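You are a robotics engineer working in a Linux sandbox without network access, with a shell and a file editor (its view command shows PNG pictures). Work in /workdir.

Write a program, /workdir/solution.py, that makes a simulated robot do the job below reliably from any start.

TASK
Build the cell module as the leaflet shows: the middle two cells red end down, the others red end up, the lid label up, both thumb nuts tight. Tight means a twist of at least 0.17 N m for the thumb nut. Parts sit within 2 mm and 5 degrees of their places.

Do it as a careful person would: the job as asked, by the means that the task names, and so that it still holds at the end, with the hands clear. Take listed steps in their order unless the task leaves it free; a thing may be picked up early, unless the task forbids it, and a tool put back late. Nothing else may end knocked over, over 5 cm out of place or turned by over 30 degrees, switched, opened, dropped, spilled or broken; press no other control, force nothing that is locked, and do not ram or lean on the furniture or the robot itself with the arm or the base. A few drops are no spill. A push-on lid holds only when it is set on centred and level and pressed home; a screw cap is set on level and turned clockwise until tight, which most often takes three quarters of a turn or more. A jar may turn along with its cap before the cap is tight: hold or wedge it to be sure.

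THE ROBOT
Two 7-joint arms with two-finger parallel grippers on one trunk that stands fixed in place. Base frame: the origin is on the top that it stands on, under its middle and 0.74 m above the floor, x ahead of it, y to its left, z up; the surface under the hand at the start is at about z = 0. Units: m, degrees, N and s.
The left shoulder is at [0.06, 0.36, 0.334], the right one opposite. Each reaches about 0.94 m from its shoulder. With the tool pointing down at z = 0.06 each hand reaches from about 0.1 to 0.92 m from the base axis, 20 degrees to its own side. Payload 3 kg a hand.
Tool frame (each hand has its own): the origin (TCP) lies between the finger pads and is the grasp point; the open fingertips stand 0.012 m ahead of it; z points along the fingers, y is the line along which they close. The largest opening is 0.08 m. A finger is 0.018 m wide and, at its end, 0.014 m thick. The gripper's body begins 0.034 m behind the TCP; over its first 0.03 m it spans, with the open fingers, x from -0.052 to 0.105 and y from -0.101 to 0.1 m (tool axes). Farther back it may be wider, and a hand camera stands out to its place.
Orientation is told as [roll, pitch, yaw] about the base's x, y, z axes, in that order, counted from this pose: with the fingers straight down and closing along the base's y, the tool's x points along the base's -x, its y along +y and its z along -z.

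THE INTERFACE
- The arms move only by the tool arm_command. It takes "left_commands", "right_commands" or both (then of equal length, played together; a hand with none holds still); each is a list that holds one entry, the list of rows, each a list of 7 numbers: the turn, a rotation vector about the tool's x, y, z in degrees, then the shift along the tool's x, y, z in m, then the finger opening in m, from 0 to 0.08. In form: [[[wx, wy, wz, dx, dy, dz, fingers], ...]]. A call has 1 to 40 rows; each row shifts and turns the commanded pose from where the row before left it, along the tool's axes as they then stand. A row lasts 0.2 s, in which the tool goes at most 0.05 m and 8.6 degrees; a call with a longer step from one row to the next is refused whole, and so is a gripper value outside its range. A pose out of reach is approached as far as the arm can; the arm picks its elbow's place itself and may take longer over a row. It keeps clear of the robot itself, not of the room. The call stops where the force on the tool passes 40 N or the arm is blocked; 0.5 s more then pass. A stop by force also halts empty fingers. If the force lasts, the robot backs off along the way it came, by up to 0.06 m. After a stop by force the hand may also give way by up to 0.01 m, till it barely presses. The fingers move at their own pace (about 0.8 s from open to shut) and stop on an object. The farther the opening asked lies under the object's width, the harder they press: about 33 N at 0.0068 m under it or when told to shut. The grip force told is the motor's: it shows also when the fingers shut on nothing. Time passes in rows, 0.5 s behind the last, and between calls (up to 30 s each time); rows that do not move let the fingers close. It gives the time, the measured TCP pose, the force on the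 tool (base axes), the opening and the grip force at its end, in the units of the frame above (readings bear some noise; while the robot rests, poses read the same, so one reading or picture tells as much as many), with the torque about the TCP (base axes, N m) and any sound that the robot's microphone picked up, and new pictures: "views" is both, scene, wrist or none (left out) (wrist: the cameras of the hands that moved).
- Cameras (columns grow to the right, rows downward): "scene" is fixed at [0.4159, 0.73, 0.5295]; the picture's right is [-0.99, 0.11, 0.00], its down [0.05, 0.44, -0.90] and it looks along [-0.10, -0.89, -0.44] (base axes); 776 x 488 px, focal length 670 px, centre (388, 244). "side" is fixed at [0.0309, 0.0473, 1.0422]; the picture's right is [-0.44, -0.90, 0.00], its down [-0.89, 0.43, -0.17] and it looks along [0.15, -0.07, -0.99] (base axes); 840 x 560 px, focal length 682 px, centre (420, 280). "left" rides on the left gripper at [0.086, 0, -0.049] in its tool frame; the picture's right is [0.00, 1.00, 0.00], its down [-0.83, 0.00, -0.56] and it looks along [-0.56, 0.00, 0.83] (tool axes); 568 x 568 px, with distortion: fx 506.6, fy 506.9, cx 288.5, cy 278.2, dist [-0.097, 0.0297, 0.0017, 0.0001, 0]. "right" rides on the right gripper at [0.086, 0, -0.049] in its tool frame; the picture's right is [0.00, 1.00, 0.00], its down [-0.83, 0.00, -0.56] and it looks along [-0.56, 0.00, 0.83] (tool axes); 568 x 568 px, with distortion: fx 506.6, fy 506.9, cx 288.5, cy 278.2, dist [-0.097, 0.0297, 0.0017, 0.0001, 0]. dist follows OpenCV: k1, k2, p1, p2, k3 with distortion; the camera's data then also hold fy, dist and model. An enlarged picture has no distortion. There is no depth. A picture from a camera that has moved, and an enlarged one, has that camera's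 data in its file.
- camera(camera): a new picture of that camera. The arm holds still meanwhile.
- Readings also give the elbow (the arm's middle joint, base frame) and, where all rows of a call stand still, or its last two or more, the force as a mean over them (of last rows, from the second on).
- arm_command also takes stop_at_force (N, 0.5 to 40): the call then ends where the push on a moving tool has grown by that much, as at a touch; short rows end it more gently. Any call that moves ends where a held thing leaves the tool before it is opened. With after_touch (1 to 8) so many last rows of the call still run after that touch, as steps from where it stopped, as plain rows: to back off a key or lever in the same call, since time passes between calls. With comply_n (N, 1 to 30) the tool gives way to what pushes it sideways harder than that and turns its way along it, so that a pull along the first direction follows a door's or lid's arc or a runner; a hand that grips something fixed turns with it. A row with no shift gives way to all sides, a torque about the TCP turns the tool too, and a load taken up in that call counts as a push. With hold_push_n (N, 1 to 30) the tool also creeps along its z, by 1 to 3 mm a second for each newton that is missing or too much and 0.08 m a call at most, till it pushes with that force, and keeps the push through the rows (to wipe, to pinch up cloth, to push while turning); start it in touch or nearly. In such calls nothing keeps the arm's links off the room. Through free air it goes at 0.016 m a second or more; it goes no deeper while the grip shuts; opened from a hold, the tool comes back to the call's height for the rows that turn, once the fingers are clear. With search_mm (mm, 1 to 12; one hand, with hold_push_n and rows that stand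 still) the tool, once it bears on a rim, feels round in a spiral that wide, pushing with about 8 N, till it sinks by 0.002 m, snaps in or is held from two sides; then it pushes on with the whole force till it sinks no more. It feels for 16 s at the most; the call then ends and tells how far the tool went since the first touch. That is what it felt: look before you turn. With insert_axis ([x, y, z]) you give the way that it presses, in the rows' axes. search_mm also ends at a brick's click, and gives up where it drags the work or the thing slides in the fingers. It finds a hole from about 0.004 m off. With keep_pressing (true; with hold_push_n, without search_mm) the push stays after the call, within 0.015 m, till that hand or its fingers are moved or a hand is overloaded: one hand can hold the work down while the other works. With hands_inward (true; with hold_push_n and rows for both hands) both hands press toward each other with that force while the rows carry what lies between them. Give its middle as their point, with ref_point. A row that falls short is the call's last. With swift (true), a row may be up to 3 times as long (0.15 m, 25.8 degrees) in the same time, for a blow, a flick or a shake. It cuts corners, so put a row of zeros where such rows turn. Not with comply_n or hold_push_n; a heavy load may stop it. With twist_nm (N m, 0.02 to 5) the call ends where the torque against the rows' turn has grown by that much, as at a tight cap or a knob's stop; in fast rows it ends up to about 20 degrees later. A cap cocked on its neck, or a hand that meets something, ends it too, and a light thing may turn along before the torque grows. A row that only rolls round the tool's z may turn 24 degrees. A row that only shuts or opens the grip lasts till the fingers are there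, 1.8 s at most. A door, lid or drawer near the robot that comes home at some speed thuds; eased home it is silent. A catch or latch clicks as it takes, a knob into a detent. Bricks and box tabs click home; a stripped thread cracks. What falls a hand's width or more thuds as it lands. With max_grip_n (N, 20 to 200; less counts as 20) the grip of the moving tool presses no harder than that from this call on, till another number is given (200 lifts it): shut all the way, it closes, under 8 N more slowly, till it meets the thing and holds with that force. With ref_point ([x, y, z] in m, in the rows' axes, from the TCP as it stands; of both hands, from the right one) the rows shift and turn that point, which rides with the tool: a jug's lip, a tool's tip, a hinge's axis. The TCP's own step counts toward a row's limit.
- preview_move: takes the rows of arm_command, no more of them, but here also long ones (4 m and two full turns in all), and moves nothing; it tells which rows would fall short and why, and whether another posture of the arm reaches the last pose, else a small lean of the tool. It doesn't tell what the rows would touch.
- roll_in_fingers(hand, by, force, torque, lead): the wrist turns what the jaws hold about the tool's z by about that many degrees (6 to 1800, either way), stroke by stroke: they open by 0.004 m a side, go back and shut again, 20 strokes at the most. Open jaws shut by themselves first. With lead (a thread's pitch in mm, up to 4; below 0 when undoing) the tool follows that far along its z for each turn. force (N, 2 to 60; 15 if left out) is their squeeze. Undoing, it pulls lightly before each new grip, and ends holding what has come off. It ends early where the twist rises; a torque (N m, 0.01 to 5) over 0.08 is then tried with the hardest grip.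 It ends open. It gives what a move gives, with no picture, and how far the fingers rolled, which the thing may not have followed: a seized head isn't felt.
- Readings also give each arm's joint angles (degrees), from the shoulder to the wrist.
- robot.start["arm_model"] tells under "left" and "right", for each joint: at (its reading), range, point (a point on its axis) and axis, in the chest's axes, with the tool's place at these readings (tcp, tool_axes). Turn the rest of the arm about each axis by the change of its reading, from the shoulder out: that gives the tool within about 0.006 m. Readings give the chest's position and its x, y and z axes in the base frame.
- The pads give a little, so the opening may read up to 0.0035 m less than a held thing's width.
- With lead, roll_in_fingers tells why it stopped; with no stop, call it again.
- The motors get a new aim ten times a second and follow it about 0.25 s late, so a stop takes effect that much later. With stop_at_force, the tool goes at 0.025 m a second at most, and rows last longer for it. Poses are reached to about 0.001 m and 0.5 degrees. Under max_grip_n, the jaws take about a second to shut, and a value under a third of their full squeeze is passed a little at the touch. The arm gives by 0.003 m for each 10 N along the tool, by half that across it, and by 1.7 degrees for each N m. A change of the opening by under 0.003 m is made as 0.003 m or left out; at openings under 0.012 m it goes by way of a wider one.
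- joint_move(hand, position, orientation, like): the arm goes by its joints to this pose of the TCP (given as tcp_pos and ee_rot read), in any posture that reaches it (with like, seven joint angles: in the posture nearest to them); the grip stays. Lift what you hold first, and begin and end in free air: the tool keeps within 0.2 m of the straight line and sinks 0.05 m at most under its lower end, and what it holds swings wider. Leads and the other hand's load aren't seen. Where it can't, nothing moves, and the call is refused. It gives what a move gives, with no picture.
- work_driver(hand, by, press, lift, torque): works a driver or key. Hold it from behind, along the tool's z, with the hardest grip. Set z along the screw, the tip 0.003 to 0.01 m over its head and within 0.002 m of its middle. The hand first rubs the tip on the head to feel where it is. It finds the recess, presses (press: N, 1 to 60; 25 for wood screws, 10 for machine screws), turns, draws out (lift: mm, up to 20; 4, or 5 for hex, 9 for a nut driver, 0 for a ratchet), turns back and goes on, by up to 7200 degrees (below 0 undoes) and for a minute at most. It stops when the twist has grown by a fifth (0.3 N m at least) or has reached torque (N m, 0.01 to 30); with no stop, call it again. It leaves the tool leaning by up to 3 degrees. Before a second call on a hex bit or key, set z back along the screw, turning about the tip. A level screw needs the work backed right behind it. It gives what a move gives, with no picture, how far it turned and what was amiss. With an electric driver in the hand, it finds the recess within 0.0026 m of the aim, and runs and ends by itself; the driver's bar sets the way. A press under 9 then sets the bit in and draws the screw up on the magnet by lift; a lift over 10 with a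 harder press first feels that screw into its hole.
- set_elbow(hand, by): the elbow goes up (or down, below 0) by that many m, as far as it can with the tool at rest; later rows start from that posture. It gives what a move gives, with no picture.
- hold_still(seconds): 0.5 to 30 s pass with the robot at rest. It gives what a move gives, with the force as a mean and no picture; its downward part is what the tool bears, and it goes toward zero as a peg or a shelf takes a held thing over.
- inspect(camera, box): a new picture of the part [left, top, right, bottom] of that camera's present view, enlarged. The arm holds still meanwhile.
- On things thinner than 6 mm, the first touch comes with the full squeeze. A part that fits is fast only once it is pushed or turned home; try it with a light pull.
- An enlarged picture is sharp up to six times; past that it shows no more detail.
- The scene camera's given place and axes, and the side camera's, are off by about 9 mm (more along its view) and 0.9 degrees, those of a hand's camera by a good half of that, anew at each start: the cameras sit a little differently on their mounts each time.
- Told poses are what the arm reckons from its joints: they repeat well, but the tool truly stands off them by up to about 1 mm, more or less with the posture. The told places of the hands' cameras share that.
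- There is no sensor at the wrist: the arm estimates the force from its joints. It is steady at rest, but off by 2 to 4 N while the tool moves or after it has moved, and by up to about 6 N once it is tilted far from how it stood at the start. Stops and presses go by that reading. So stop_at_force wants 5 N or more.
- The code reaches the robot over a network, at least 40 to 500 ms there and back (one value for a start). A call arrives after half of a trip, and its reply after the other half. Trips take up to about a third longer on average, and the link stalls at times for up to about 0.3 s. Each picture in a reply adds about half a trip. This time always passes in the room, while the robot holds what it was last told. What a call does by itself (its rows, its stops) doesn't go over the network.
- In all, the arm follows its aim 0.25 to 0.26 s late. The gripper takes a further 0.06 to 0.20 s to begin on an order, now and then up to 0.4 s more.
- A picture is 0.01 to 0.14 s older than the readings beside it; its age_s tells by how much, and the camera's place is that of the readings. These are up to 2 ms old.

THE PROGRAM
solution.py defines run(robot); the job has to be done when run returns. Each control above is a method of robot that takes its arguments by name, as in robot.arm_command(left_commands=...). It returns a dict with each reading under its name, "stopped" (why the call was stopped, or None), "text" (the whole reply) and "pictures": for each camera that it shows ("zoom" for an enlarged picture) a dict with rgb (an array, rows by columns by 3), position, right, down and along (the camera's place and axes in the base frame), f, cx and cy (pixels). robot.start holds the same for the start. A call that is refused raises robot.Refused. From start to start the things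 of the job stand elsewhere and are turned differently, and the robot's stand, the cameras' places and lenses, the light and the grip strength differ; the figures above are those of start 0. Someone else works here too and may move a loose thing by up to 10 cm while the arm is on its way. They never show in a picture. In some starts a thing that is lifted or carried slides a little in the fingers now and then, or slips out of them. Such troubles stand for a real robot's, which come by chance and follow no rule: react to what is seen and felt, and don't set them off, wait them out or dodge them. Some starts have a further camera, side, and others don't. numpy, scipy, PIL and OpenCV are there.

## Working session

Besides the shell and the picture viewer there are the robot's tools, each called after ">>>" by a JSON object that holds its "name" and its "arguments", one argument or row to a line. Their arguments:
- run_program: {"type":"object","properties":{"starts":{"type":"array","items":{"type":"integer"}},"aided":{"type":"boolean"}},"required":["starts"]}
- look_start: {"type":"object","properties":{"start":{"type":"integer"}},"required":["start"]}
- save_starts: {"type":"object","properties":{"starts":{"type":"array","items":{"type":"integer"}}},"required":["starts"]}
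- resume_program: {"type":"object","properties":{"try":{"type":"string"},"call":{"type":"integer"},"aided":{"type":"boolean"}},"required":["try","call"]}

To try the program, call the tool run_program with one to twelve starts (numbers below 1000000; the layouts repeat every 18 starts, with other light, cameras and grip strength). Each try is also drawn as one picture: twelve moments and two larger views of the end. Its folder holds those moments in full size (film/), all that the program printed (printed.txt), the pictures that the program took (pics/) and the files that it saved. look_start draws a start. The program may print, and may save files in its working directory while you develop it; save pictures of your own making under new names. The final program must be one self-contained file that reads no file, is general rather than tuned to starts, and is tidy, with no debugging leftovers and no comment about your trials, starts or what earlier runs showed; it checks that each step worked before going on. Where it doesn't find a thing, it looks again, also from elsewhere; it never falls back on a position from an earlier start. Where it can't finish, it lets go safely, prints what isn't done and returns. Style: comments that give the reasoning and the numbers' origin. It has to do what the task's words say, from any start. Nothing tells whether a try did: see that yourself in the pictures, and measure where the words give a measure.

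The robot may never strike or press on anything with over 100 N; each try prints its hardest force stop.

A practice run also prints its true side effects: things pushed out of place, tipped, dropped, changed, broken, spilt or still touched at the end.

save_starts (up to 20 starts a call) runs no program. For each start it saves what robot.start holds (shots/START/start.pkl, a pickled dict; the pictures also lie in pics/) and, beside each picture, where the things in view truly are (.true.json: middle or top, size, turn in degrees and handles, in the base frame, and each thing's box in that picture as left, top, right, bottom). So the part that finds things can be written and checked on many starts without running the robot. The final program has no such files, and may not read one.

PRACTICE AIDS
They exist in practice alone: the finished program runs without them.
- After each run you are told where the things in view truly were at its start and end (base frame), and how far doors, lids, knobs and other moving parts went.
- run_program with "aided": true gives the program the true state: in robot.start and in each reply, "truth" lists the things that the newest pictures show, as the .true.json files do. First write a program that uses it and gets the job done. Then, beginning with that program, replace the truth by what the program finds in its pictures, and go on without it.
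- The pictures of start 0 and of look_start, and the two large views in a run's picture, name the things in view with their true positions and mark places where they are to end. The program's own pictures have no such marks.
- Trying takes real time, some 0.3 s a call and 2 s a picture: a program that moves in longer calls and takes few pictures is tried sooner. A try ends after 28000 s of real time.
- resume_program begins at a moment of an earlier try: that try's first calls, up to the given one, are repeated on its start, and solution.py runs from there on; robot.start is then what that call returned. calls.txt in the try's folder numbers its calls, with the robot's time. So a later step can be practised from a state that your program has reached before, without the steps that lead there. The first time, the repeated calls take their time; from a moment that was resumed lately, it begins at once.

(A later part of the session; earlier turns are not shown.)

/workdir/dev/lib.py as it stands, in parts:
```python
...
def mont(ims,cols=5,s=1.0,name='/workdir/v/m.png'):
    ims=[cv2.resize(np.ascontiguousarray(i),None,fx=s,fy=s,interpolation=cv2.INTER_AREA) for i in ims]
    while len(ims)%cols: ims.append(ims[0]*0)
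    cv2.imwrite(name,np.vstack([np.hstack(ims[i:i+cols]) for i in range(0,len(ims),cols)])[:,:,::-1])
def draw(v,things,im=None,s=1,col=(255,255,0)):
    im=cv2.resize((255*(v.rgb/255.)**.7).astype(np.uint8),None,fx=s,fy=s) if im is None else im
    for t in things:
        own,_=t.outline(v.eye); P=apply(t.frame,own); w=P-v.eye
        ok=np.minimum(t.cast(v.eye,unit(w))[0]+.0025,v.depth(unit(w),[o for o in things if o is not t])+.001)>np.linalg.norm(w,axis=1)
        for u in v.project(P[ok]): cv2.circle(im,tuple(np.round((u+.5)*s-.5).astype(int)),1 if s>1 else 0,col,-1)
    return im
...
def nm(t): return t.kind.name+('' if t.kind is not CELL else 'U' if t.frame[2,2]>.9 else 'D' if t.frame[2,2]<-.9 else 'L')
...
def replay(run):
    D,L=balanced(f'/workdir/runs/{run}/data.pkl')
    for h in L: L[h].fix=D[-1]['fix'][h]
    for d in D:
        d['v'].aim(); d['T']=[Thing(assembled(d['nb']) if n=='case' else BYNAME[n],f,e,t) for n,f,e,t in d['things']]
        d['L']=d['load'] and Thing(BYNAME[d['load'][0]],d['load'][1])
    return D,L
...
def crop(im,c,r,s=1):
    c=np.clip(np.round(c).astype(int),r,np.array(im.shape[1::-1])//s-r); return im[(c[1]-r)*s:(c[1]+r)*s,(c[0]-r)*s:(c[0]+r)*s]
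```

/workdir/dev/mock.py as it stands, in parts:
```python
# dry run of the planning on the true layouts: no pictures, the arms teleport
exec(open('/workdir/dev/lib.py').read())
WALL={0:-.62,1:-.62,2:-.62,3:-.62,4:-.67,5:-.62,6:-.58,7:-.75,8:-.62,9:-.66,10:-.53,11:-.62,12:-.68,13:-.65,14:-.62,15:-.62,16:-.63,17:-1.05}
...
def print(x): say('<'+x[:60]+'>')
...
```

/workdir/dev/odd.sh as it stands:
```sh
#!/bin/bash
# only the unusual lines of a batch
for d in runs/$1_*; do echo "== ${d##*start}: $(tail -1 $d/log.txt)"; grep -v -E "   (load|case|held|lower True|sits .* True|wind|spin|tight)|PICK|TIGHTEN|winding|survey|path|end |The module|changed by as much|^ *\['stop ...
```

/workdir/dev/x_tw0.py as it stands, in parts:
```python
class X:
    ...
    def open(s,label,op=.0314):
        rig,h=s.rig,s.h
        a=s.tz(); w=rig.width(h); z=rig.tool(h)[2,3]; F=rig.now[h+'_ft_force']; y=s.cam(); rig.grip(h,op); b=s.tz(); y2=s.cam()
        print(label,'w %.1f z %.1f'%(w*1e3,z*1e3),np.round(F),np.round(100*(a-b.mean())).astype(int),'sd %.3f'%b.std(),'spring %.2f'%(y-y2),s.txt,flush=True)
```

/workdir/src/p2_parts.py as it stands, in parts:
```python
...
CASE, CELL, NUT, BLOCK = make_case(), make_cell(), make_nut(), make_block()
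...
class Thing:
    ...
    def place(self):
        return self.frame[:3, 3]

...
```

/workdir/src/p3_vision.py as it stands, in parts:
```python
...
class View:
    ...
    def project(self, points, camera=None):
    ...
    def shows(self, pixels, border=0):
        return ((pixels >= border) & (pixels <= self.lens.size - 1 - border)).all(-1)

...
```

>>> {"name": "run_program", "arguments": {
  "starts": [55,56,69,57,58,59,60,61,63,64,65,71],
  "aided": true
}}

```text
start 55: the program ran to its end; ended at 423 s after 236 calls; force stops 0; side effects: none; picture: runs/031_start55/film.png
truly, at the start (base frame, m): cell case middle [0.233, 0.019, 0.051], turned 60.0 degrees; battery cell middle [0.179, 0.401, 0.035], turned 109.0 degrees; battery cell middle [0.149, 0.227, 0.041], turned -91.0 degrees; battery cell middle [0.201, 0.276, 0.041], turned -91.0 degrees; battery cell middle [0.148, 0.177, 0.041], turned -91.0 degrees; battery cell middle [0.199, 0.226, 0.041], turned -91.0 degrees; battery cell middle [0.318, 0.165, 0.035], turned 133.0 degrees; contact plate middle [0.127, -0.189, 0.004], turned 92.0 degrees; module lid middle [0.266, -0.123, 0.006], turned -72.0 degrees; thumb nut middle [0.357, 0.102, 0.007], turned 99.0 degrees; thumb nut middle [0.391, 0.018, 0.007], turned 173.0 degrees; leaflet middle [0.558, 0.021, 0.133], turned -95.0 degrees
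truly, at the end (base frame, m): cell case middle [0.233, 0.02, 0.051], turned 60.0 degrees; battery cell middle [0.179, 0.401, 0.035], turned 109.0 degrees; battery cell middle [0.149, 0.227, 0.041], turned -91.0 degrees; battery cell middle [0.244, 0.013, 0.039], turned -135.0 degrees; battery cell middle [0.148, 0.178, 0.041], turned -102.0 degrees; battery cell middle [0.199, 0.226, 0.041], turned -91.0 degrees; battery cell middle [0.318, 0.165, 0.035], turned 133.0 degrees; contact plate middle [0.127, -0.189, 0.004], turned 92.0 degrees; module lid middle [0.266, -0.123, 0.006], turned -72.0 degrees; thumb nut middle [0.357, 0.102, 0.007], turned 99.0 degrees; thumb nut middle [0.391, 0.018, 0.007], turned 173.0 degrees
Giving up: no cell was found.
Not done: cell 2, cell 3, cell 4, cell 5, cell 6, the plate, the lid, nut 1, nut 2.

start 56: the program ran to its end; ended at 795 s after 487 calls; force stops 0; side effects: none; picture: runs/031_start56/film.png
truly, at the start (base frame, m): cell case middle [0.141, 0.173, 0.051], turned 55.0 degrees; battery cell middle [0.409, 0.198, 0.035], turned -104.0 degrees; battery cell middle [0.268, 0.124, 0.041], turned -86.0 degrees; battery cell middle [0.314, 0.177, 0.041], turned -86.0 degrees; battery cell middle [0.271, 0.074, 0.041], turned -86.0 degrees; battery cell middle [0.318, 0.128, 0.041], turned -86.0 degrees; battery cell middle [0.4, 0.151, 0.035], turned 102.0 degrees; contact plate middle [0.271, -0.112, 0.004], turned 123.0 degrees; module lid middle [0.327, -0.264, 0.006], turned 162.0 degrees; thumb nut middle [0.363, -0.041, 0.007], turned 61.0 degrees; thumb nut middle [0.369, -0.142, 0.007], turned -118.0 degrees; leaflet middle [0.588, -0.049, 0.133], turned -101.0 degrees; cell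 block middle [0.293, 0.126, 0.012], turned -86.0 degrees
truly, at the end (base frame, m): cell case middle [0.17, 0.139, 0.051], turned 84.0 degrees; battery cell middle [0.161, 0.165, 0.039], turned -50.0 degrees; battery cell middle [0.18, 0.113, 0.039], turned 163.0 degrees; battery cell middle [0.158, 0.14, 0.039], turned -136.0 degrees; battery cell middle [0.182, 0.138, 0.039], turned -77.0 degrees; battery cell middle [0.155, 0.115, 0.039], turned -77.0 degrees; battery cell middle [0.185, 0.162, 0.039], turned 141.0 degrees; contact plate middle [0.171, 0.139, 0.078], turned 84.0 degrees; module lid middle [0.17, 0.139, 0.088], turned -96.0 degrees; thumb nut middle [0.165, 0.09, 0.1], turned 140.0 degrees; thumb nut middle [0.175, 0.188, 0.1], turned -119.0 degrees
The module is built and both nuts are tight.

start 69: the program ran to its end; ended at 941 s after 554 calls; force stops 0; side effects: none; picture: runs/031_start69/film.png
truly, at the start (base frame, m): cell case middle [0.121, 0.099, 0.051], turned 83.0 degrees; battery cell middle [0.26, 0.306, 0.01], turned -166.0 degrees; battery cell middle [0.262, 0.18, 0.041], turned -91.0 degrees; battery cell middle [0.313, 0.229, 0.041], turned -91.0 degrees; battery cell middle [0.261, 0.13, 0.041], turned -91.0 degrees; battery cell middle [0.312, 0.179, 0.041], turned -91.0 degrees; battery cell middle [0.402, 0.049, 0.035], turned 111.0 degrees; contact plate middle [0.262, -0.034, 0.004], turned -80.0 degrees; module lid middle [0.26, -0.19, 0.006], turned -121.0 degrees; thumb nut middle [0.319, 0.071, 0.007], turned 78.0 degrees; thumb nut middle [0.347, -0.103, 0.007], turned -49.0 degrees; leaflet middle [0.542, 0.061, 0.133], turned -89.0 degrees; cell block middle [0.287, 0.18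, 0.012], turned -91.0 degrees
truly, at the end (base frame, m): cell case middle [0.122, 0.155, 0.051], turned 37.0 degrees; battery cell middle [0.11, 0.131, 0.039], turned -138.0 degrees; battery cell middle [0.15, 0.16, 0.039], turned -144.0 degrees; battery cell middle [0.13, 0.146, 0.039], turned 171.0 degrees; battery cell middle [0.114, 0.166, 0.039], turned -128.0 degrees; battery cell middle [0.134, 0.181, 0.039], turned -54.0 degrees; battery cell middle [0.095, 0.15, 0.039], turned 118.0 degrees; contact plate middle [0.123, 0.156, 0.078], turned -142.0 degrees; module lid middle [0.122, 0.156, 0.088], turned 37.0 degrees; thumb nut middle [0.161, 0.185, 0.1], turned 112.0 degrees; thumb nut middle [0.083, 0.126, 0.1], turned 22.0 degrees
The module is built and both nuts are tight.

start 57: the program ran to its end; ended at 968 s after 478 calls; force stops 0; side effects: none; picture: runs/031_start57/film.png
truly, at the start (base frame, m): cell case middle [0.285, -0.055, 0.051], turned -91.0 degrees; battery cell middle [0.102, 0.123, 0.035], turned 79.0 degrees; battery cell middle [0.308, 0.225, 0.041], turned -97.0 degrees; battery cell middle [0.364, 0.269, 0.041], turned -97.0 degrees; battery cell middle [0.302, 0.176, 0.041], turned -97.0 degrees; battery cell middle [0.358, 0.219, 0.041], turned -97.0 degrees; battery cell middle [0.437, 0.115, 0.035], turned 167.0 degrees; contact plate middle [0.21, -0.252, 0.004], turned 65.0 degrees; module lid middle [0.358, -0.243, 0.006], turned 76.0 degrees; thumb nut middle [0.279, 0.093, 0.007], turned -136.0 degrees; thumb nut middle [0.429, 0.011, 0.007], turned 61.0 degrees; leaflet middle [0.59, -0.085, 0.133], turned -89.0 degrees; cell block middle [0.333, 0.222, 0.012], turned -97.0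 degrees
truly, at the end (base frame, m): cell case middle [0.298, -0.06, 0.051], turned -110.0 degrees; battery cell middle [0.318, -0.041, 0.039], turned -76.0 degrees; battery cell middle [0.278, -0.079, 0.039], turned 106.0 degrees; battery cell middle [0.286, -0.056, 0.039], turned -132.0 degrees; battery cell middle [0.309, -0.064, 0.039], turned -166.0 degrees; battery cell middle [0.301, -0.087, 0.039], turned -132.0 degrees; battery cell middle [0.295, -0.032, 0.039], turned 13.0 degrees; contact plate middle [0.298, -0.06, 0.078], turned 70.0 degrees; module lid middle [0.298, -0.06, 0.088], turned 70.0 degrees; thumb nut middle [0.315, -0.014, 0.1], turned -112.0 degrees; thumb nut middle [0.281, -0.106, 0.1], turned -42.0 degrees
The module is built and both nuts are tight.

start 58: the program ran to its end; ended at 895 s after 536 calls; force stops 0; side effects: none; picture: runs/031_start58/film.png
truly, at the start (base frame, m): cell case middle [0.15, -0.065, 0.051], turned -179.0 degrees; battery cell middle [0.196, 0.193, 0.035], turned 144.0 degrees; battery cell middle [0.262, 0.158, 0.041], turned -96.0 degrees; battery cell middle [0.317, 0.203, 0.041], turned -96.0 degrees; battery cell middle [0.257, 0.109, 0.041], turned -96.0 degrees; battery cell middle [0.312, 0.153, 0.041], turned -96.0 degrees; battery cell middle [0.252, 0.015, 0.035], turned 29.0 degrees; contact plate middle [0.206, -0.192, 0.004], turned 171.0 degrees; module lid middle [0.347, -0.134, 0.006], turned -72.0 degrees; thumb nut middle [0.302, -0.03, 0.007], turned 75.0 degrees; thumb nut middle [0.391, -0.03, 0.007], turned 70.0 degrees; leaflet middle [0.528, 0.005, 0.133], turned -88.0 degrees; cell block middle [0.287, 0.156, 0.012], turned -96.0 degrees
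truly, at the end (base frame, m): cell case middle [0.194, -0.077, 0.051], turned 170.0 degrees; battery cell middle [0.171, -0.061, 0.039], turned 89.0 degrees; battery cell middle [0.216, -0.093, 0.039], turned -106.0 degrees; battery cell middle [0.196, -0.065, 0.039], turned -76.0 degrees; battery cell middle [0.192, -0.089, 0.039], turned -135.0 degrees; battery cell middle [0.22, -0.069, 0.039], turned -166.0 degrees; battery cell middle [0.167, -0.085, 0.039], turned -100.0 degrees; contact plate middle [0.193, -0.078, 0.078], turned 170.0 degrees; module lid middle [0.194, -0.078, 0.088], turned -10.0 degrees; thumb nut middle [0.145, -0.069, 0.1], turned -11.0 degrees; thumb nut middle [0.242, -0.085, 0.1], turned -1.0 degrees
The module is built and both nuts are tight.

start 59: the program ran to its end; ended at 815 s after 475 calls; force stops 0; side effects: none; picture: runs/031_start59/film.png
truly, at the start (base frame, m): cell case middle [0.205, 0.005, 0.051], turned -18.0 degrees; battery cell middle [0.118, 0.143, 0.035], turned -116.0 degrees; battery cell middle [0.342, 0.165, 0.041], turned -99.0 degrees; battery cell middle [0.399, 0.207, 0.041], turned -99.0 degrees; battery cell middle [0.334, 0.116, 0.041], turned -99.0 degrees; battery cell middle [0.391, 0.157, 0.041], turned -99.0 degrees; battery cell middle [0.438, -0.095, 0.035], turned -160.0 degrees; contact plate middle [0.26, -0.174, 0.004], turned 135.0 degrees; module lid middle [0.38, -0.208, 0.006], turned -98.0 degrees; thumb nut middle [0.313, -0.062, 0.007], turned 95.0 degrees; thumb nut middle [0.403, 0.021, 0.007], turned 112.0 degrees; leaflet middle [0.59, 0.0, 0.133], turned -95.0 degrees; cell block middle [0.367, 0.161, 0.012], turned -99.0 degrees
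truly, at the end (base frame, m): cell case middle [0.206, 0.003, 0.051], turned -19.0 degrees; battery cell middle [0.186, 0.022, 0.039], turned -166.0 degrees; battery cell middle [0.225, -0.018, 0.039], turned -149.0 degrees; battery cell middle [0.21, 0.014, 0.039], turned -90.0 degrees; battery cell middle [0.201, -0.009, 0.039], turned -104.0 degrees; battery cell middle [0.178, -0.001, 0.039], turned -134.0 degrees; battery cell middle [0.233, 0.006, 0.039], turned 180.0 degrees; contact plate middle [0.206, 0.002, 0.078], turned 160.0 degrees; module lid middle [0.206, 0.002, 0.088], turned -19.0 degrees; thumb nut middle [0.16, 0.019, 0.1], turned -117.0 degrees; thumb nut middle [0.252, -0.014, 0.1], turned -143.0 degrees
The module is built and both nuts are tight.

start 60: the program ran to its end; ended at 1183 s after 693 calls; force stops 0; side effects: none; picture: runs/031_start60/film.png
truly, at the start (base frame, m): cell case middle [0.245, 0.082, 0.051], turned -86.0 degrees; battery cell middle [0.033, 0.161, 0.035], turned 161.0 degrees; battery cell middle [0.228, 0.259, 0.041], turned -92.0 degrees; battery cell middle [0.28, 0.307, 0.041], turned -92.0 degrees; battery cell middle [0.227, 0.209, 0.041], turned -92.0 degrees; battery cell middle [0.278, 0.257, 0.041], turned -92.0 degrees; battery cell middle [0.329, 0.057, 0.035], turned -39.0 degrees; contact plate middle [0.117, -0.201, 0.004], turned 147.0 degrees; module lid middle [0.297, -0.116, 0.006], turned -131.0 degrees; thumb nut middle [0.316, 0.131, 0.007], turned -9.0 degrees; thumb nut middle [0.387, -0.013, 0.007], turned 101.0 degrees; leaflet middle [0.519, -0.081, 0.133], turned -89.0 degrees; cell block middle [0.253, 0.258, 0.012], turned -92.0 degrees
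truly, at the end (base frame, m): cell case middle [0.242, 0.083, 0.051], turned -99.0 degrees; battery cell middle [0.258, 0.106, 0.039], turned -162.0 degrees; battery cell middle [0.226, 0.06, 0.039], turned 156.0 degrees; battery cell middle [0.255, 0.081, 0.039], turned -146.0 degrees; battery cell middle [0.23, 0.085, 0.039], turned -101.0 degrees; battery cell middle [0.25, 0.056, 0.039], turned -114.0 degrees; battery cell middle [0.233, 0.11, 0.039], turned -168.0 degrees; contact plate middle [0.242, 0.083, 0.078], turned 81.0 degrees; module lid middle [0.242, 0.084, 0.088], turned -99.0 degrees; thumb nut middle [0.25, 0.132, 0.1], turned 153.0 degrees; thumb nut middle [0.235, 0.035, 0.1], turned 35.0 degrees
The module is built and both nuts are tight.

start 61: the program ran to its end; ended at 1394 s after 799 calls; force stops 0; side effects: none; picture: runs/031_start61/film.png
truly, at the start (base frame, m): cell case middle [0.185, -0.081, 0.051], turned -38.0 degrees; battery cell middle [0.098, 0.019, 0.035], turned -82.0 degrees; battery cell middle [0.287, 0.032, 0.041], turned -89.0 degrees; battery cell middle [0.336, 0.083, 0.041], turned -89.0 degrees; battery cell middle [0.288, -0.018, 0.041], turned -89.0 degrees; battery cell middle [0.337, 0.033, 0.041], turned -89.0 degrees; battery cell middle [0.331, -0.087, 0.035], turned -69.0 degrees; contact plate middle [0.163, -0.219, 0.004], turned -23.0 degrees; module lid middle [0.227, -0.378, 0.006], turned 105.0 degrees; thumb nut middle [0.281, -0.092, 0.007], turned 82.0 degrees; thumb nut middle [0.343, -0.152, 0.007], turned 108.0 degrees; leaflet middle [0.559, -0.225, 0.133], turned -83.0 degrees; cell block middle [0.312, 0.033, 0.012], turned -89.0 degrees
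truly, at the end (base frame, m): cell case middle [0.187, -0.083, 0.051], turned -46.0 degrees; battery cell middle [0.195, -0.11, 0.039], turned -127.0 degrees; battery cell middle [0.179, -0.057, 0.039], turned -31.0 degrees; battery cell middle [0.196, -0.075, 0.039], turned 0.0 degrees; battery cell middle [0.178, -0.092, 0.039], turned -91.0 degrees; battery cell middle [0.161, -0.074, 0.039], turned -90.0 degrees; battery cell middle [0.213, -0.093, 0.039], turned -71.0 degrees; contact plate middle [0.187, -0.084, 0.078], turned -46.0 degrees; module lid middle [0.186, -0.084, 0.088], turned 134.0 degrees; thumb nut middle [0.221, -0.119, 0.1], turned 72.0 degrees; thumb nut middle [0.153, -0.048, 0.1], turned 11.0 degrees
The module is built and both nuts are tight.

start 63: the program ran to its end; ended at 983 s after 596 calls; force stops 2, the hardest at 40 N; side effects: none; picture: runs/031_start63/film.png
truly, at the start (base frame, m): cell case middle [0.128, 0.085, 0.051], turned -72.0 degrees; battery cell middle [0.193, 0.19, 0.035], turned 10.0 degrees; battery cell middle [0.299, 0.169, 0.041], turned -96.0 degrees; battery cell middle [0.354, 0.213, 0.041], turned -96.0 degrees; battery cell middle [0.294, 0.119, 0.041], turned -96.0 degrees; battery cell middle [0.349, 0.163, 0.041], turned -96.0 degrees; battery cell middle [0.279, -0.033, 0.035], turned -176.0 degrees; contact plate middle [0.266, -0.187, 0.004], turned 101.0 degrees; module lid middle [0.384, -0.201, 0.006], turned -140.0 degrees; thumb nut middle [0.283, 0.015, 0.007], turned -69.0 degrees; thumb nut middle [0.4, -0.059, 0.007], turned 92.0 degrees; leaflet middle [0.596, -0.022, 0.133], turned -99.0 degrees
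truly, at the end (base frame, m): cell case middle [0.125, 0.088, 0.051], turned -92.0 degrees; battery cell middle [0.113, 0.112, 0.039], turned -81.0 degrees; battery cell middle [0.137, 0.062, 0.039], turned -112.0 degrees; battery cell middle [0.138, 0.087, 0.039], turned -150.0 degrees; battery cell middle [0.113, 0.088, 0.039], turned -98.0 degrees; battery cell middle [0.112, 0.063, 0.039], turned 158.0 degrees; battery cell middle [0.138, 0.112, 0.039], turned 137.0 degrees; contact plate middle [0.124, 0.088, 0.078], turned 88.0 degrees; module lid middle [0.125, 0.088, 0.088], turned 88.0 degrees; thumb nut middle [0.127, 0.136, 0.1], turned -113.0 degrees; thumb nut middle [0.124, 0.039, 0.1], turned 141.0 degrees
The module is built and both nuts are tight.

start 64: the program ran to its end; ended at 1057 s after 620 calls; force stops 0; side effects: none; picture: runs/031_start64/film.png
truly, at the start (base frame, m): cell case middle [0.191, 0.069, 0.051], turned -26.0 degrees; battery cell middle [0.189, 0.398, 0.035], turned 66.0 degrees; battery cell middle [0.146, 0.238, 0.041], turned -108.0 degrees; battery cell middle [0.209, 0.27, 0.041], turned -108.0 degrees; battery cell middle [0.131, 0.19, 0.041], turned -108.0 degrees; battery cell middle [0.194, 0.223, 0.041], turned -108.0 degrees; battery cell middle [0.32, 0.202, 0.035], turned -162.0 degrees; contact plate middle [0.17, -0.088, 0.004], turned -9.0 degrees; module lid middle [0.337, -0.167, 0.006], turned 65.0 degrees; thumb nut middle [0.357, 0.152, 0.007], turned 129.0 degrees; thumb nut middle [0.373, -0.021, 0.007], turned 29.0 degrees; leaflet middle [0.55, 0.057, 0.133], turned -95.0 degrees
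truly, at the end (base frame, m): cell case middle [0.182, 0.058, 0.051], turned -45.0 degrees; battery cell middle [0.208, 0.049, 0.039], turned 158.0 degrees; battery cell middle [0.156, 0.066, 0.039], turned -107.0 degrees; battery cell middle [0.191, 0.066, 0.039], turned 163.0 degrees; battery cell middle [0.174, 0.049, 0.039], turned -138.0 degrees; battery cell middle [0.173, 0.084, 0.039], turned -107.0 degrees; battery cell middle [0.191, 0.031, 0.039], turned 93.0 degrees; contact plate middle [0.182, 0.057, 0.078], turned -45.0 degrees; module lid middle [0.181, 0.058, 0.088], turned -45.0 degrees; thumb nut middle [0.147, 0.092, 0.1], turned -136.0 degrees; thumb nut middle [0.217, 0.023, 0.1], turned 137.0 degrees
The module is built and both nuts are tight.

start 65: the program ran to its end; ended at 839 s after 517 calls; force stops 0; side effects: none; picture: runs/031_start65/film.png
truly, at the start (base frame, m): cell case middle [0.174, -0.067, 0.051], turned 116.0 degrees; battery cell middle [0.253, 0.255, 0.035], turned 67.0 degrees; battery cell middle [0.332, 0.154, 0.041], turned -86.0 degrees; battery cell middle [0.378, 0.208, 0.041], turned -86.0 degrees; battery cell middle [0.335, 0.105, 0.041], turned -86.0 degrees; battery cell middle [0.382, 0.158, 0.041], turned -86.0 degrees; battery cell middle [0.438, 0.103, 0.035], turned -104.0 degrees; contact plate middle [0.151, -0.228, 0.004], turned -41.0 degrees; module lid middle [0.304, -0.202, 0.006], turned 73.0 degrees; thumb nut middle [0.317, -0.07, 0.007], turned 51.0 degrees; thumb nut middle [0.407, -0.168, 0.007], turned -100.0 degrees; leaflet middle [0.592, -0.008, 0.133], turned -97.0 degrees; cell block middle [0.357, 0.156, 0.012], turned -86.0 degrees
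truly, at the end (base frame, m): cell case middle [0.171, -0.071, 0.051], turned 97.0 degrees; battery cell middle [0.186, -0.094, 0.039], turned 30.0 degrees; battery cell middle [0.161, -0.097, 0.039], turned -124.0 degrees; battery cell middle [0.183, -0.07, 0.039], turned -139.0 degrees; battery cell middle [0.158, -0.072, 0.039], turned -95.0 degrees; battery cell middle [0.155, -0.047, 0.039], turned 146.0 degrees; battery cell middle [0.18, -0.045, 0.039], turned 172.0 degrees; contact plate middle [0.17, -0.071, 0.078], turned -83.0 degrees; module lid middle [0.17, -0.071, 0.088], turned 97.0 degrees; thumb nut middle [0.165, -0.022, 0.1], turned 149.0 degrees; thumb nut middle [0.177, -0.12, 0.1], turned -144.0 degrees
The module is built and both nuts are tight.

start 71: the program ran to its end; ended at 800 s after 474 calls; force stops 0; side effects: none; picture: runs/031_start71/film.png
truly, at the start (base frame, m): cell case middle [0.336, -0.642, 0.051], turned -104.0 degrees; battery cell middle [0.116, -0.155, 0.035], turned 87.0 degrees; battery cell middle [0.28, -0.251, 0.041], turned -85.0 degrees; battery cell middle [0.325, -0.197, 0.041], turned -85.0 degrees; battery cell middle [0.284, -0.3, 0.041], turned -85.0 degrees; battery cell middle [0.329, -0.246, 0.041], turned -85.0 degrees; battery cell middle [0.3, -0.368, 0.035], turned 51.0 degrees; contact plate middle [0.174, -0.452, 0.004], turned 111.0 degrees; module lid middle [0.096, -0.634, 0.006], turned 96.0 degrees; thumb nut middle [0.299, -0.424, 0.007], turned -159.0 degrees; thumb nut middle [0.302, -0.506, 0.007], turned -94.0 degrees; leaflet middle [0.524, -0.526, 0.133], turned -94.0 degrees
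truly, at the end (base frame, m): cell case middle [0.334, -0.643, 0.051], turned -104.0 degrees; battery cell middle [0.353, -0.622, 0.039], turned -48.0 degrees; battery cell middle [0.34, -0.67, 0.039], turned 141.0 degrees; battery cell middle [0.322, -0.64, 0.039], turned 131.0 degrees; battery cell middle [0.346, -0.646, 0.039], turned -161.0 degrees; battery cell middle [0.316, -0.664, 0.039], turned -130.0 degrees; battery cell middle [0.329, -0.616, 0.039], turned -41.0 degrees; contact plate middle [0.335, -0.644, 0.078], turned 76.0 degrees; module lid middle [0.335, -0.643, 0.088], turned -104.0 degrees; thumb nut middle [0.346, -0.595, 0.1], turned 167.0 degrees; thumb nut middle [0.322, -0.69, 0.1], turned -90.0 degrees
The module is built and both nuts are tight.
```

```bash
cd /workdir; dev/odd.sh 031 150
```

```text
== 55: [423|62] end 51
cell 1:  in row 4 (right hand): the held thing left the tool
[195|39] DROP cell tool (148.2,176.0,146.4) from (148.3,176.5,41.0) now 
cell 2:  in row 4 (right hand): the held thing left the tool
[261|45] DROP cell tool (148.0,175.9,136.1) from (148.3,175.9,41.0) now 
Giving up: no cell was found.
Not done: cell 2, cell 3, cell 4, cell 5, cell 6, the plate, the lid, nut 1, nut 2.
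== 56: [795|94] end 59
[130|48] DRAG case (170.0,140.0) 55 -> 85
== 57: [968|75] end 57
== 58: [895|97] end 63
[117|38] DRAG case (190.0,-80.0) 1 -> 1
[420|72] DRAG plate (220.0,-200.0) 171 -> 171
nut 2: the nut is not in the fingers
[711|90] DROP nut tool (391.6,-29.0,13.5) from (391.2,-29.4,0.0) now (143.0,-82.0,100.0) t0 (387.0,20.0,7.0) t0
== 59: [815|72] end 58
nut 2: the nut is not in the fingers
[628|64] DROP nut tool (403.2,20.7,13.1) from (403.1,21.0,0.0) now (159.0,20.0,100.0) t0 (324.0,21.0,7.0) t0
== 60: [1183|120] end 84
[432|78] PUSH plate (116.8,-201.9,-0.1) left yaw -124 lean -10 q[-63, 25, -15, -118, -2, 150, 94] (-75.0,49.7)
[588|96] SET_DOWN (370.0,180.0,16.4) right yaw 75 lean 30 q[63, 44, -1, -79, -6, 94, 34] #48
[838|106] DRAG nutU (360.0,-10.0) 0 -> 0
nut 2: the case or the nut has shifted
[891|108] SET_DOWN (360.1,-10.0,13.1) left yaw 15 lean -9 q[-55, 7, 3, -144, 18, 154, -38] #66
nut 2: the case or the nut has shifted
[929|111] SET_DOWN (360.0,-10.0,13.1) left yaw 15 lean 5 q[-43, 8, -7, -140, -7, 146, -14] #70
== 61: [1394|140] end 100
[391|71] DRAG plate (280.0,-230.0) 157 -> 157
the plate: the fingers met something on the way to the plate
[415|76] DRAG plate (280.0,-230.0) 157 -> 157
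the plate: the plate is not where it was
[471|84] DRAG lid (320.0,-390.0) 105 -> 105
nut 1: the case or the nut has shifted
[576|90] SET_DOWN (350.0,-150.0,13.6) left yaw 30 lean 5 q[-46, 23, -14, -119, 0, 142, -44] #48
nut 1: the case or the nut has shifted
[625|96] SET_DOWN (350.0,-150.0,13.7) left yaw 30 lean 5 q[-46, 23, -14, -119, 0, 142, -44] #52
nut 1: the case or the nut has shifted
[671|101] SET_DOWN (350.0,-150.0,13.5) left yaw 30 lean 5 q[-45, 23, -15, -119, 1, 142, -44] #56
nut 1: the case or the nut has shifted
[718|107] SET_DOWN (349.9,-150.0,13.8) left yaw 30 lean 6 q[-44, 23, -15, -119, 1, 142, -44] #60
[986|121] DRAG nutU (300.0,-100.0) -0 -> -0
nut 2: the case or the nut has shifted
[1046|123] SET_DOWN (300.0,-100.0,13.2) left yaw -45 lean 6 q[-55, 15, -7, -129, 0, 139, 28] #78
nut 2: the case or the nut has shifted
[1089|127] SET_DOWN (300.2,-99.8,13.3) left yaw -45 lean 5 q[-56, 15, -6, -130, 0, 139, 28] #82
nut 2: the case or the nut has shifted
[1132|130] SET_DOWN (300.1,-99.9,13.3) left yaw -45 lean 7 q[-64, 15, 2, -128, -4, 137, 31] #86
== 63: [983|139] end 80
the plate: the case is not where it was
2       left a move was refused: it found no way there; nothing moved [-42, 42, 3, -50, -22, 95, -54] [-79, 40, -1, -54, 19, 103, 157]
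[527|115] SET_DOWN (264.5,-140.1,15.8) left yaw 180 lean 6 q[-68, 15, -1, -131, 10, 148, 148] #55
the plate: the plate is not where it was
nut 1: the nut is not in the fingers
[646|126] DROP nut tool (400.7,-58.3,12.8) from (400.6,-58.3,-0.0) now (283.0,15.0,7.0) t0 (401.0,-58.0,7.0) t0
== 64: [1057|92] end 71
the lid:  in row 7 (left hand): the held thing left the tool
[468|58] DROP lid tool (336.8,-167.0,122.9) from (336.5,-167.3,-0.4) now (336.0,-168.0,6.0) t0
the lid:  in row 5 (left hand): the held thing left the tool
[491|59] DROP lid tool (337.0,-167.8,91.5) from (336.6,-168.4,-0.3) now (336.0,-167.0,6.0) t0
the lid:  in row 4 (left hand): the held thing left the tool
[515|60] DROP lid tool (336.1,-167.0,78.3) from (336.4,-167.4,-0.4) now (337.0,-168.0,6.0) t0
the lid:  in row 6 (left hand): the held thing left the tool
[542|61] DROP lid tool (337.0,-168.2,109.7) from (337.5,-168.0,-0.4) now (338.0,-164.0,6.0) t0
right  (right hand): the held thing left the tool; the commanded pose [54, 0, -4, -144, 0, 144, 46] [76, 5, 3, -146, -1, 151, -134]
nut 1:  (right hand): the held thing left the tool
[616|64] DROP nut tool (357.6,-8.0,178.5) from (373.4,-21.1,-0.0) now (357.0,152.0,7.0) t0 (339.0,16.0,7.0) t180
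right  (right hand): the held thing left the tool; the commanded pose [55, -1, 4, -147, 0, 147, -64] [72, -1, -4, -154, 0, 153, -128]
nut 2:  (right hand): the held thing left the tool
[819|76] DROP nut tool (291.0,23.7,170.7) from (340.6,14.1,-0.0) now (147.0,91.0,100.0) t0 (321.0,20.0,13.0) t90
[843|80] SET_DOWN (310.0,20.0,17.5) right yaw 60 lean 53 q[58, 33, -1, -103, -2, 83, 43] #62
== 65: [839|96] end 62
[402|77] PUSH plate (151.8,-228.1,0.0) left yaw -131 lean -10 q[-48, 34, -30, -107, 13, 143, 94] (-67.9,59.1)
== 69: [941|99] end 62
[187|45]   lower False dz 16.3 [1.3, 0.2, 0.5]
[360|69] DRAG cellL (320.0,340.0) 104 -> 104
right a move was refused: it found no way there; nothing moved [60, 66, 29, -45, -31, 97, -158] [59, 28, -1, -119, 51, 78, 70]
[718|92] DRAG case (120.0,160.0) -136 -> -136
== 71: [800|74] end 57
[346|51] DRAG plate (210.0,-510.0) 111 -> 111
[611|68] DRAG nutU (330.0,-470.0) 0 -> 0
```

```bash
cd /workdir; grep -A22 "survey" runs/031_start55/log.txt | cut -c1-200; echo; grep -B3 -A12 "the case is not where" runs/031_start63/log.txt | cut -c1-200; grep -B3 -A4 "nut is not in the f" runs/031_start63/log.txt | cut -c1-200; grep -n "40 N\|passed" runs/031_start63/log.txt runs/031_start63/printed.txt| cut -c1-200
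```

```text
[149|37] survey ['right', 'left'] block(175,226) case(233,19) cellD(149,176) cellD(204,277) cellU(150,226) cellU(179,400) cellU(203,228) cellU(318,165) lid(267,-124) nutU(357,102) nutU(391,18) plate(1
[149|38] PICK cellD (149.3,176.4,40.9) right yaw 90 lean 0 q[73, 11, 7, -128, -2, 139, 37] hold (0.0,0.0,28.0) #22
[192|39]   held w 0.0205 44.3
      ['stopped in row 4 (right hand): the held thing left the tool; the commanded pose is now the measured one']
cell 1: a move was stopped: stopped in row 4 (right hand): the held thing left the tool; the commanded pose is now the measured one; trying again
[195|39] DROP cell tool (148.2,176.0,146.4) from (148.3,176.5,41.0) now 
[198|39] PICK cellD (200.5,274.5,40.9) right yaw 150 lean 0 q[18, 76, 87, -98, -76, 95, 10] hold (-0.0,0.0,28.0) #23
      path right 4
[214|40]   held w 0.0205 43.8
[222|41]   load (-0.2,-0.3,28.4) tilt -0.2 sup 0.67  err(0.3,0.2,-0.0) tilt 180 #24
[222|41]   case (233.3,19.7) 59.8  err(0.3,0.7,0.4) tilt 0 dyaw -0.2
[228|41]   lower True dz -1.1 [-0.9, 0.9, 0.6]
[238|43]   case (233.4,19.8) 59.7  err(0.4,-0.2,0.0) tilt 0 dyaw -0.3
[238|43]   sits cell 1 True [62 20 22 23 19 15] #25
[245|44] PICK cellD (148.2,176.2,41.0) right yaw 90 lean 0 q[74, 11, 7, -128, -2, 139, 37] hold (0.0,0.0,28.0) #27
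[258|45]   held w 0.0205 44.5
      ['stopped in row 4 (right hand): the held thing left the tool; the commanded pose is now the measured one']
cell 2: a move was stopped: stopped in row 4 (right hand): the held thing left the tool; the commanded pose is now the measured one; trying again
[261|45] DROP cell tool (148.0,175.9,136.1) from (148.3,175.9,41.0) now 
      path left 4
      path left 4
Giving up: no cell was found.
Not done: cell 2, cell 3, cell 4, cell 5, cell 6, the plate, the lid, nut 1, nut 2.

[348|63] PICK plate (264.7,-186.3,-0.1) left yaw -79 lean 0 q[-70, 20, 1, -123, -1, 143, 55] hold (-15.0,0.0,13.5) #36
[368|63]   held w 0.0539 31.6
[376|64]   load (-15.0,0.0,13.5) tilt 0.0 sup 0.00  err(-22.5,65.2,3.2) tilt 4 dyaw -0.9 #37
the plate: the case is not where it was; trying again
[385|67]   load (-15.3,0.0,14.8) tilt -0.7 sup 0.03  err(-67.0,-17.9,4.2) tilt 6 dyaw -0.0 #38
[391|70]   load (-15.3,0.0,14.8) tilt -0.7 sup 0.02  err(-17.5,-67.2,4.9) tilt 7 dyaw -0.7 #39
[398|73]   load (-15.3,0.0,14.8) tilt -0.7 sup 0.03  err(-48.5,-49.4,4.0) tilt 6 dyaw -0.8 #40
[404|76]   load (-15.3,0.0,14.8) tilt -0.7 sup 0.03  err(-59.8,-34.9,4.1) tilt 6 dyaw -0.9 #41
[409|78]   load (-15.3,0.0,14.8) tilt -0.7 sup 0.03  err(-34.3,-60.0,3.6) tilt 6 dyaw -0.8 #42
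[416|81]   load (-15.3,0.0,14.8) tilt -0.7 sup 0.03  err(-67.2,-18.3,3.7) tilt 6 dyaw -0.9 #43
[427|84]   load (-16.1,-0.1,14.3) tilt -5.9 sup 0.05  err(59.8,-34.4,7.4) tilt 10 dyaw 0.2 #44
[434|86]   load (-16.1,-0.1,14.3) tilt -5.9 sup 0.05  err(67.2,18.4,7.4) tilt 10 dyaw 0.3 #45
[440|88]   load (-16.1,-0.1,14.3) tilt -5.9 sup 0.00  err(48.3,48.8,-9.1) tilt 2 dyaw 0.1 #46
[448|91]   load (-16.1,-0.1,14.3) tilt -5.9 sup 0.00  err(47.5,47.1,19.2) tilt 22 dyaw 0.2 #47
[456|94]   load (-16.1,-0.1,14.3) tilt -5.9 sup 0.00  err(-64.9,0.2,23.7) tilt 27 dyaw 0.1 #48
[466|96]   load (-16.1,-0.1,14.3) tilt -5.9 sup 0.00  err(33.9,59.3,-1.0) tilt 7 dyaw 0.5 #49
[632|126]   sits the lid True [63  7 13  7  5  7] #63
[632|126] PICK nutU (401.2,-58.2,-0.0) right yaw -150 lean 0 q[53, 5, -11, -146, 2, 151, -125] hold (0.0,0.0,13.4) #64
      ['stopped in row 1 (right hand): the force on the tool passed its limit at 40 N (the readings are from after t
nut 1: the nut is not in the fingers; trying again
[646|126] DROP nut tool (400.7,-58.3,12.8) from (400.6,-58.3,-0.0) now (283.0,15.0,7.0) t0 (401.0,-58.0,7.0) t0
[650|127] PICK nutU (283.8,15.3,-0.0) right yaw -135 lean 0 q[77, 3, -17, -150, 2, 152, -122] hold (0.0,0.0,13.4) #65
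[662|127]   held w 0.0241 32.3
[668|128]   load (0.0,0.0,13.4) tilt 0.0 sup 0.36  err(0.0,1.3,0.3) tilt 0 #66
runs/031_start63/log.txt:82:      ['stopped in row 6 (right hand): the force on the tool passed its limit at 40 N (the readings are from after t
runs/031_start63/log.txt:91:      ['stopped in row 1 (right hand): the force on the tool passed its limit at 40 N (the readings are from after t
```

```bash
cd /workdir; for s in 60 61; do grep -A400 "sits the lid True" runs/031_start$s/log.txt | grep "load\|PICK\|SET_D\|held w" | cut -c1-150; done; grep "held w\|PICK" runs/031_start64/log.txt | cut -c1-150 | sed -n 11,28p
```

```text
[556|95] PICK nutU (316.3,130.0,-0.0) right yaw 75 lean 30 q[64, 32, 1, -100, -6, 102, 37] hold (-8.1,0.0,14.1) #47
[586|95]   held w 0.0238 22.2
[588|96] SET_DOWN (370.0,180.0,16.4) right yaw 75 lean 30 q[63, 44, -1, -79, -6, 94, 34] #48
[592|97]   load (-8.1,0.0,14.1) tilt -30.0 sup 0.33  err(-0.1,-0.1,-0.2) tilt 0 #48
[605|97] PICK nutU (369.9,179.8,-0.0) right yaw 0 lean 0 q[58, 27, 2, -111, -1, 138, 106] hold (0.0,0.0,13.4) #50
[620|97]   held w 0.0238 21.9
[632|99]   load (0.0,0.0,13.4) tilt -0.0 sup 0.29  err(-0.1,0.1,0.0) tilt 0 #51
[838|106] PICK nutU (387.0,-13.6,0.0) right yaw 0 lean -10 q[49, 6, -2, -146, -19, 158, 109] hold (2.6,0.0,14.6) #62
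[857|106]   held w 0.024 22.7
[864|106] PICK nutU (360.1,-9.9,-0.0) left yaw 15 lean 0 q[-56, 8, 5, -142, -1, 150, -20] hold (0.0,0.0,13.4) #64
[881|107]   held w 0.0238 21.6
[887|108]   load (2.1,0.0,12.8) tilt 9.2 sup 0.30  err(-1.5,-0.4,0.4) tilt 0 #65
[891|108] SET_DOWN (360.1,-10.0,13.1) left yaw 15 lean -9 q[-55, 7, 3, -144, 18, 154, -38] #66
[894|109]   load (-1.3,0.1,12.6) tilt -5.9 sup 0.28  err(0.0,0.3,0.4) tilt 9 #66
[908|109] PICK nutU (359.2,-10.5,0.0) left yaw 15 lean 0 q[-57, 8, 6, -142, -2, 150, -20] hold (-0.0,0.0,13.4) #68
[920|109]   held w 0.0238 21.4
[925|110]   load (-1.2,0.0,12.9) tilt -5.3 sup 0.45  err(-0.1,0.3,-0.1) tilt 0 #69
[929|111] SET_DOWN (360.0,-10.0,13.1) left yaw 15 lean 5 q[-43, 8, -7, -140, -7, 146, -14] #70
[933|111]   load (-1.2,0.0,12.9) tilt -5.3 sup 0.28  err(0.2,-0.1,0.4) tilt 5 #70
[946|112] PICK nutU (359.2,-10.5,0.0) left yaw 15 lean 0 q[-41, 8, -10, -142, 3, 150, -23] hold (-0.0,0.0,13.4) #72
[958|112]   held w 0.0238 22.0
[965|113]   load (-0.0,0.0,13.4) tilt -0.0 sup 0.42  err(-0.9,-0.5,0.6) tilt 1 #73
[548|87] PICK nutU (342.3,-152.2,-0.0) left yaw 30 lean 0 q[-59, 22, -2, -120, 1, 142, -47] hold (0.0,0.0,13.4) #46
[563|87]   held w 0.0239 25.4
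[572|88]   load (-1.2,-0.0,13.4) tilt -5.1 sup 0.41  err(0.7,0.1,-0.2) tilt 0 #47
[576|90] SET_DOWN (350.0,-150.0,13.6) left yaw 30 lean 5 q[-46, 23, -14, -119, 0, 142, -44] #48
[582|90]   load (-1.2,-0.1,13.5) tilt -5.1 sup 0.43  err(0.5,0.1,-0.1) tilt 5 #48
[596|92] PICK nutU (348.4,-150.7,0.0) left yaw 30 lean 0 q[-57, 22, -4, -119, 2, 142, -47] hold (0.0,-0.0,13.4) #50
[612|93]   held w 0.0239 24.8
[620|95]   load (-1.3,-0.0,13.6) tilt -5.1 sup 0.42  err(0.3,0.0,-0.1) tilt 0 #51
[625|96] SET_DOWN (350.0,-150.0,13.7) left yaw 30 lean 5 q[-46, 23, -14, -119, 0, 142, -44] #52
[631|96]   load (-1.3,-0.0,13.6) tilt -5.1 sup 0.42  err(0.2,-0.2,-0.4) tilt 5 #52
[644|98] PICK nutU (348.9,-151.0,0.0) left yaw 30 lean 0 q[-57, 22, -4, -119, 2, 142, -47] hold (0.0,0.0,13.4) #54
[659|99]   held w 0.0239 24.7
[667|100]   load (-1.2,-0.0,13.3) tilt -5.3 sup 0.53  err(0.3,0.1,-0.4) tilt 0 #55
[671|101] SET_DOWN (350.0,-150.0,13.5) left yaw 30 lean 5 q[-45, 23, -15, -119, 1, 142, -44] #56
[677|102]   load (-1.2,-0.0,13.3) tilt -5.3 sup 0.38  err(0.5,0.3,0.5) tilt 5 #56
[690|104] PICK nutU (349.4,-150.8,0.0) left yaw 30 lean 0 q[-57, 22, -4, -119, 2, 142, -47] hold (0.0,-0.0,13.4) #58
[705|105]   held w 0.0239 24.9
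[714|106]   load (-1.4,-0.0,13.6) tilt -5.6 sup 0.57  err(1.4,-0.1,-1.0) tilt 0 #59
[718|107] SET_DOWN (349.9,-150.0,13.8) left yaw 30 lean 6 q[-44, 23, -15, -119, 1, 142, -44] #60
[724|107]   load (-1.4,-0.0,13.6) tilt -5.6 sup 0.37  err(1.1,0.9,-0.7) tilt 6 #60
[737|110] PICK nutU (348.5,-151.2,0.0) left yaw 30 lean 0 q[-57, 22, -3, -119, 2, 142, -47] hold (0.0,0.0,13.4) #62
[753|110]   held w 0.0239 25.0
[761|111]   load (0.0,0.0,13.4) tilt -0.0 sup 0.33  err(-0.4,0.1,-0.6) tilt 0 #63
[986|121] PICK nutU (280.3,-91.5,-0.0) right yaw 60 lean 20 q[61, -3, -10, -152, -4, 129, 40] hold (-5.4,-0.0,14.8) #74
[1009|121]   held w 0.0241 25.4
[1016|121] PICK nutU (299.6,-100.0,-0.0) left yaw -45 lean 0 q[-64, 13, 2, -134, -1, 147, 28] hold (-0.0,0.0,13.4) #76
[1034|122]   held w 0.0239 24.7
[1042|123]   load (-1.4,-0.0,13.1) tilt -6.0 sup 0.46  err(0.5,0.2,-0.3) tilt 1 #77
[1046|123] SET_DOWN (300.0,-100.0,13.2) left yaw -45 lean 6 q[-55, 15, -7, -129, 0, 139, 28] #78
[1050|124]   load (-1.4,-0.0,13.1) tilt -6.0 sup 0.42  err(-0.3,-0.7,-0.0) tilt 6 #78
[1064|125] PICK nutU (298.6,-99.1,0.0) left yaw -45 lean 0 q[-64, 13, 2, -134, -1, 147, 28] hold (0.0,0.0,13.4) #80
[1077|125]   held w 0.0239 25.0
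[1085|126]   load (-1.3,-0.3,13.1) tilt -5.5 sup 0.48  err(-0.1,-0.2,-0.3) tilt 0 #81
[1089|127] SET_DOWN (300.2,-99.8,13.3) left yaw -45 lean 5 q[-56, 15, -6, -130, 0, 139, 28] #82
[1094|127]   load (-1.3,-0.3,13.1) tilt -5.5 sup 0.28  err(0.2,-0.7,-0.1) tilt 6 #82
[1107|128] PICK nutU (298.6,-99.4,0.0) left yaw -45 lean 0 q[-65, 13, 2, -134, -1, 147, 28] hold (0.0,0.0,13.4) #84
[1121|128]   held w 0.0239 25.3
[1128|130]   load (-1.7,-0.1,13.1) tilt -7.2 sup 0.48  err(0.7,-0.2,0.4) tilt 1 #85
[1132|130] SET_DOWN (300.1,-99.9,13.3) left yaw -45 lean 7 q[-64, 15, 2, -128, -4, 137, 31] #86
[1137|130]   load (-0.4,-0.2,13.6) tilt -1.3 sup 0.50  err(-0.6,0.4,0.1) tilt 7 #86
[1150|131] PICK nutU (300.5,-100.3,0.0) left yaw -45 lean 0 q[-64, 13, 1, -134, -1, 147, 28] hold (0.0,0.0,13.4) #88
[1163|131]   held w 0.0239 24.5
[1170|133]   load (0.0,-0.0,13.6) tilt 0.0 sup 0.34  err(-0.5,0.3,0.3) tilt 0 #89
[348|53] PICK cellU (189.0,397.3,34.9) right yaw -30 lean 50 q[67, 47, 7, -78, 54, 121, 115] hold (-21.4,0.0,18.0) #33
[372|53]   held w 0.0202 36.1
[396|54] PICK plate (170.0,-87.3,-0.2) left yaw -9 lean 0 q[-70, 6, -6, -145, 1, 151, -23] hold (0.0,0.0,13.5) #36
[420|57]   held w 0.0532 36.6
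[444|58] PICK lid (335.9,-166.7,-0.2) left yaw -114 lean 0 q[-62, 23, 0, -118, 0, 141, 97] hold (0.0,0.0,13.5) #39
[465|58]   held w 0.0532 36.1
[474|59] PICK lid (336.7,-168.4,-0.1) left yaw -115 lean 0 q[-62, 24, -1, -117, 0, 141, 97] hold (-0.0,-0.0,13.5) #41
[488|59]   held w 0.0532 35.6
[498|60] PICK lid (336.2,-167.1,-0.2) left yaw -112 lean 0 q[-60, 23, -2, -118, 1, 141, 94] hold (-0.0,0.0,13.5) #43
[512|60]   held w 0.0532 35.7
[523|60] PICK lid (337.2,-168.2,-0.1) left yaw -113 lean 0 q[-65, 24, 2, -117, -1, 141, 97] hold (0.0,-0.0,13.5) #45
[539|61]   held w 0.0532 35.8
[549|61] PICK lid (337.8,-164.0,-0.2) left yaw -119 lean 0 q[-65, 23, 3, -118, -2, 141, 103] hold (0.0,-0.0,13.5) #47
[563|61]   held w 0.0532 35.6
[590|63] PICK nutU (373.2,-20.8,0.0) right yaw 30 lean 0 q[56, 6, -9, -145, 2, 151, 61] hold (0.0,-0.0,13.4) #50
[608|63]   held w 0.0235 35.8
[618|65] PICK nutU (357.2,151.6,-0.0) right yaw 60 lean 0 q[57, 23, 3, -118, -2, 141, 46] hold (0.0,0.0,13.4) #51
[631|65]   held w 0.024 35.7
```

```bash
cd /workdir; export OMP_NUM_THREADS=1 OPENBLAS_NUM_THREADS=1; cat > dev/t55b.py <<'E'
exec(open('/workdir/dev/lib.py').read())
D,L=replay('031_start55')
P=np.array([.148,.178,.07]); ims=[]
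for i in range(26,len(D)):
    d=D[i]; v=d['v']; px=v.project(P)
    cs=[(nm(t),(t.place[:2]*1e3).round().astype(int).tolist()) for t in d['T'] if t.kind is CELL and np.linalg.norm(t.place[:2]-P[:2])<.04]
    if v.shows(px,20):
        print(i,d['h'],v.eye,round(np.linalg.norm(v.eye-P),2),cs,[t['tilt'] for t in d['truth'] if t['name']=='battery cell' and np.linalg.norm(np.array(t['centre'][:2])-P[:2])<.01])
        ims.append(crop(draw(v,d['T'],s=2),px,75,2))
mont(ims[:10],5)
E
rm -f v/m.png; python3 dev/t55b.py
```

```text
26 right [0.147 0.076 0.301] 0.25 [] [180]
27 right [0.148 0.088 0.24 ] 0.19 [('cellD', [148, 176])] [180]
28 right [ 0.095 -0.022  0.301] 0.31 [] [180]
29 right [ 0.149 -0.025  0.301] 0.31 [] [180]
31 right [ 0.468 -0.093  0.301] 0.48 [] [180]
40 right [ 0.15  -0.025  0.301] 0.31 [] [180]
42 right [ 0.468 -0.093  0.301] 0.48 [] [180]
```

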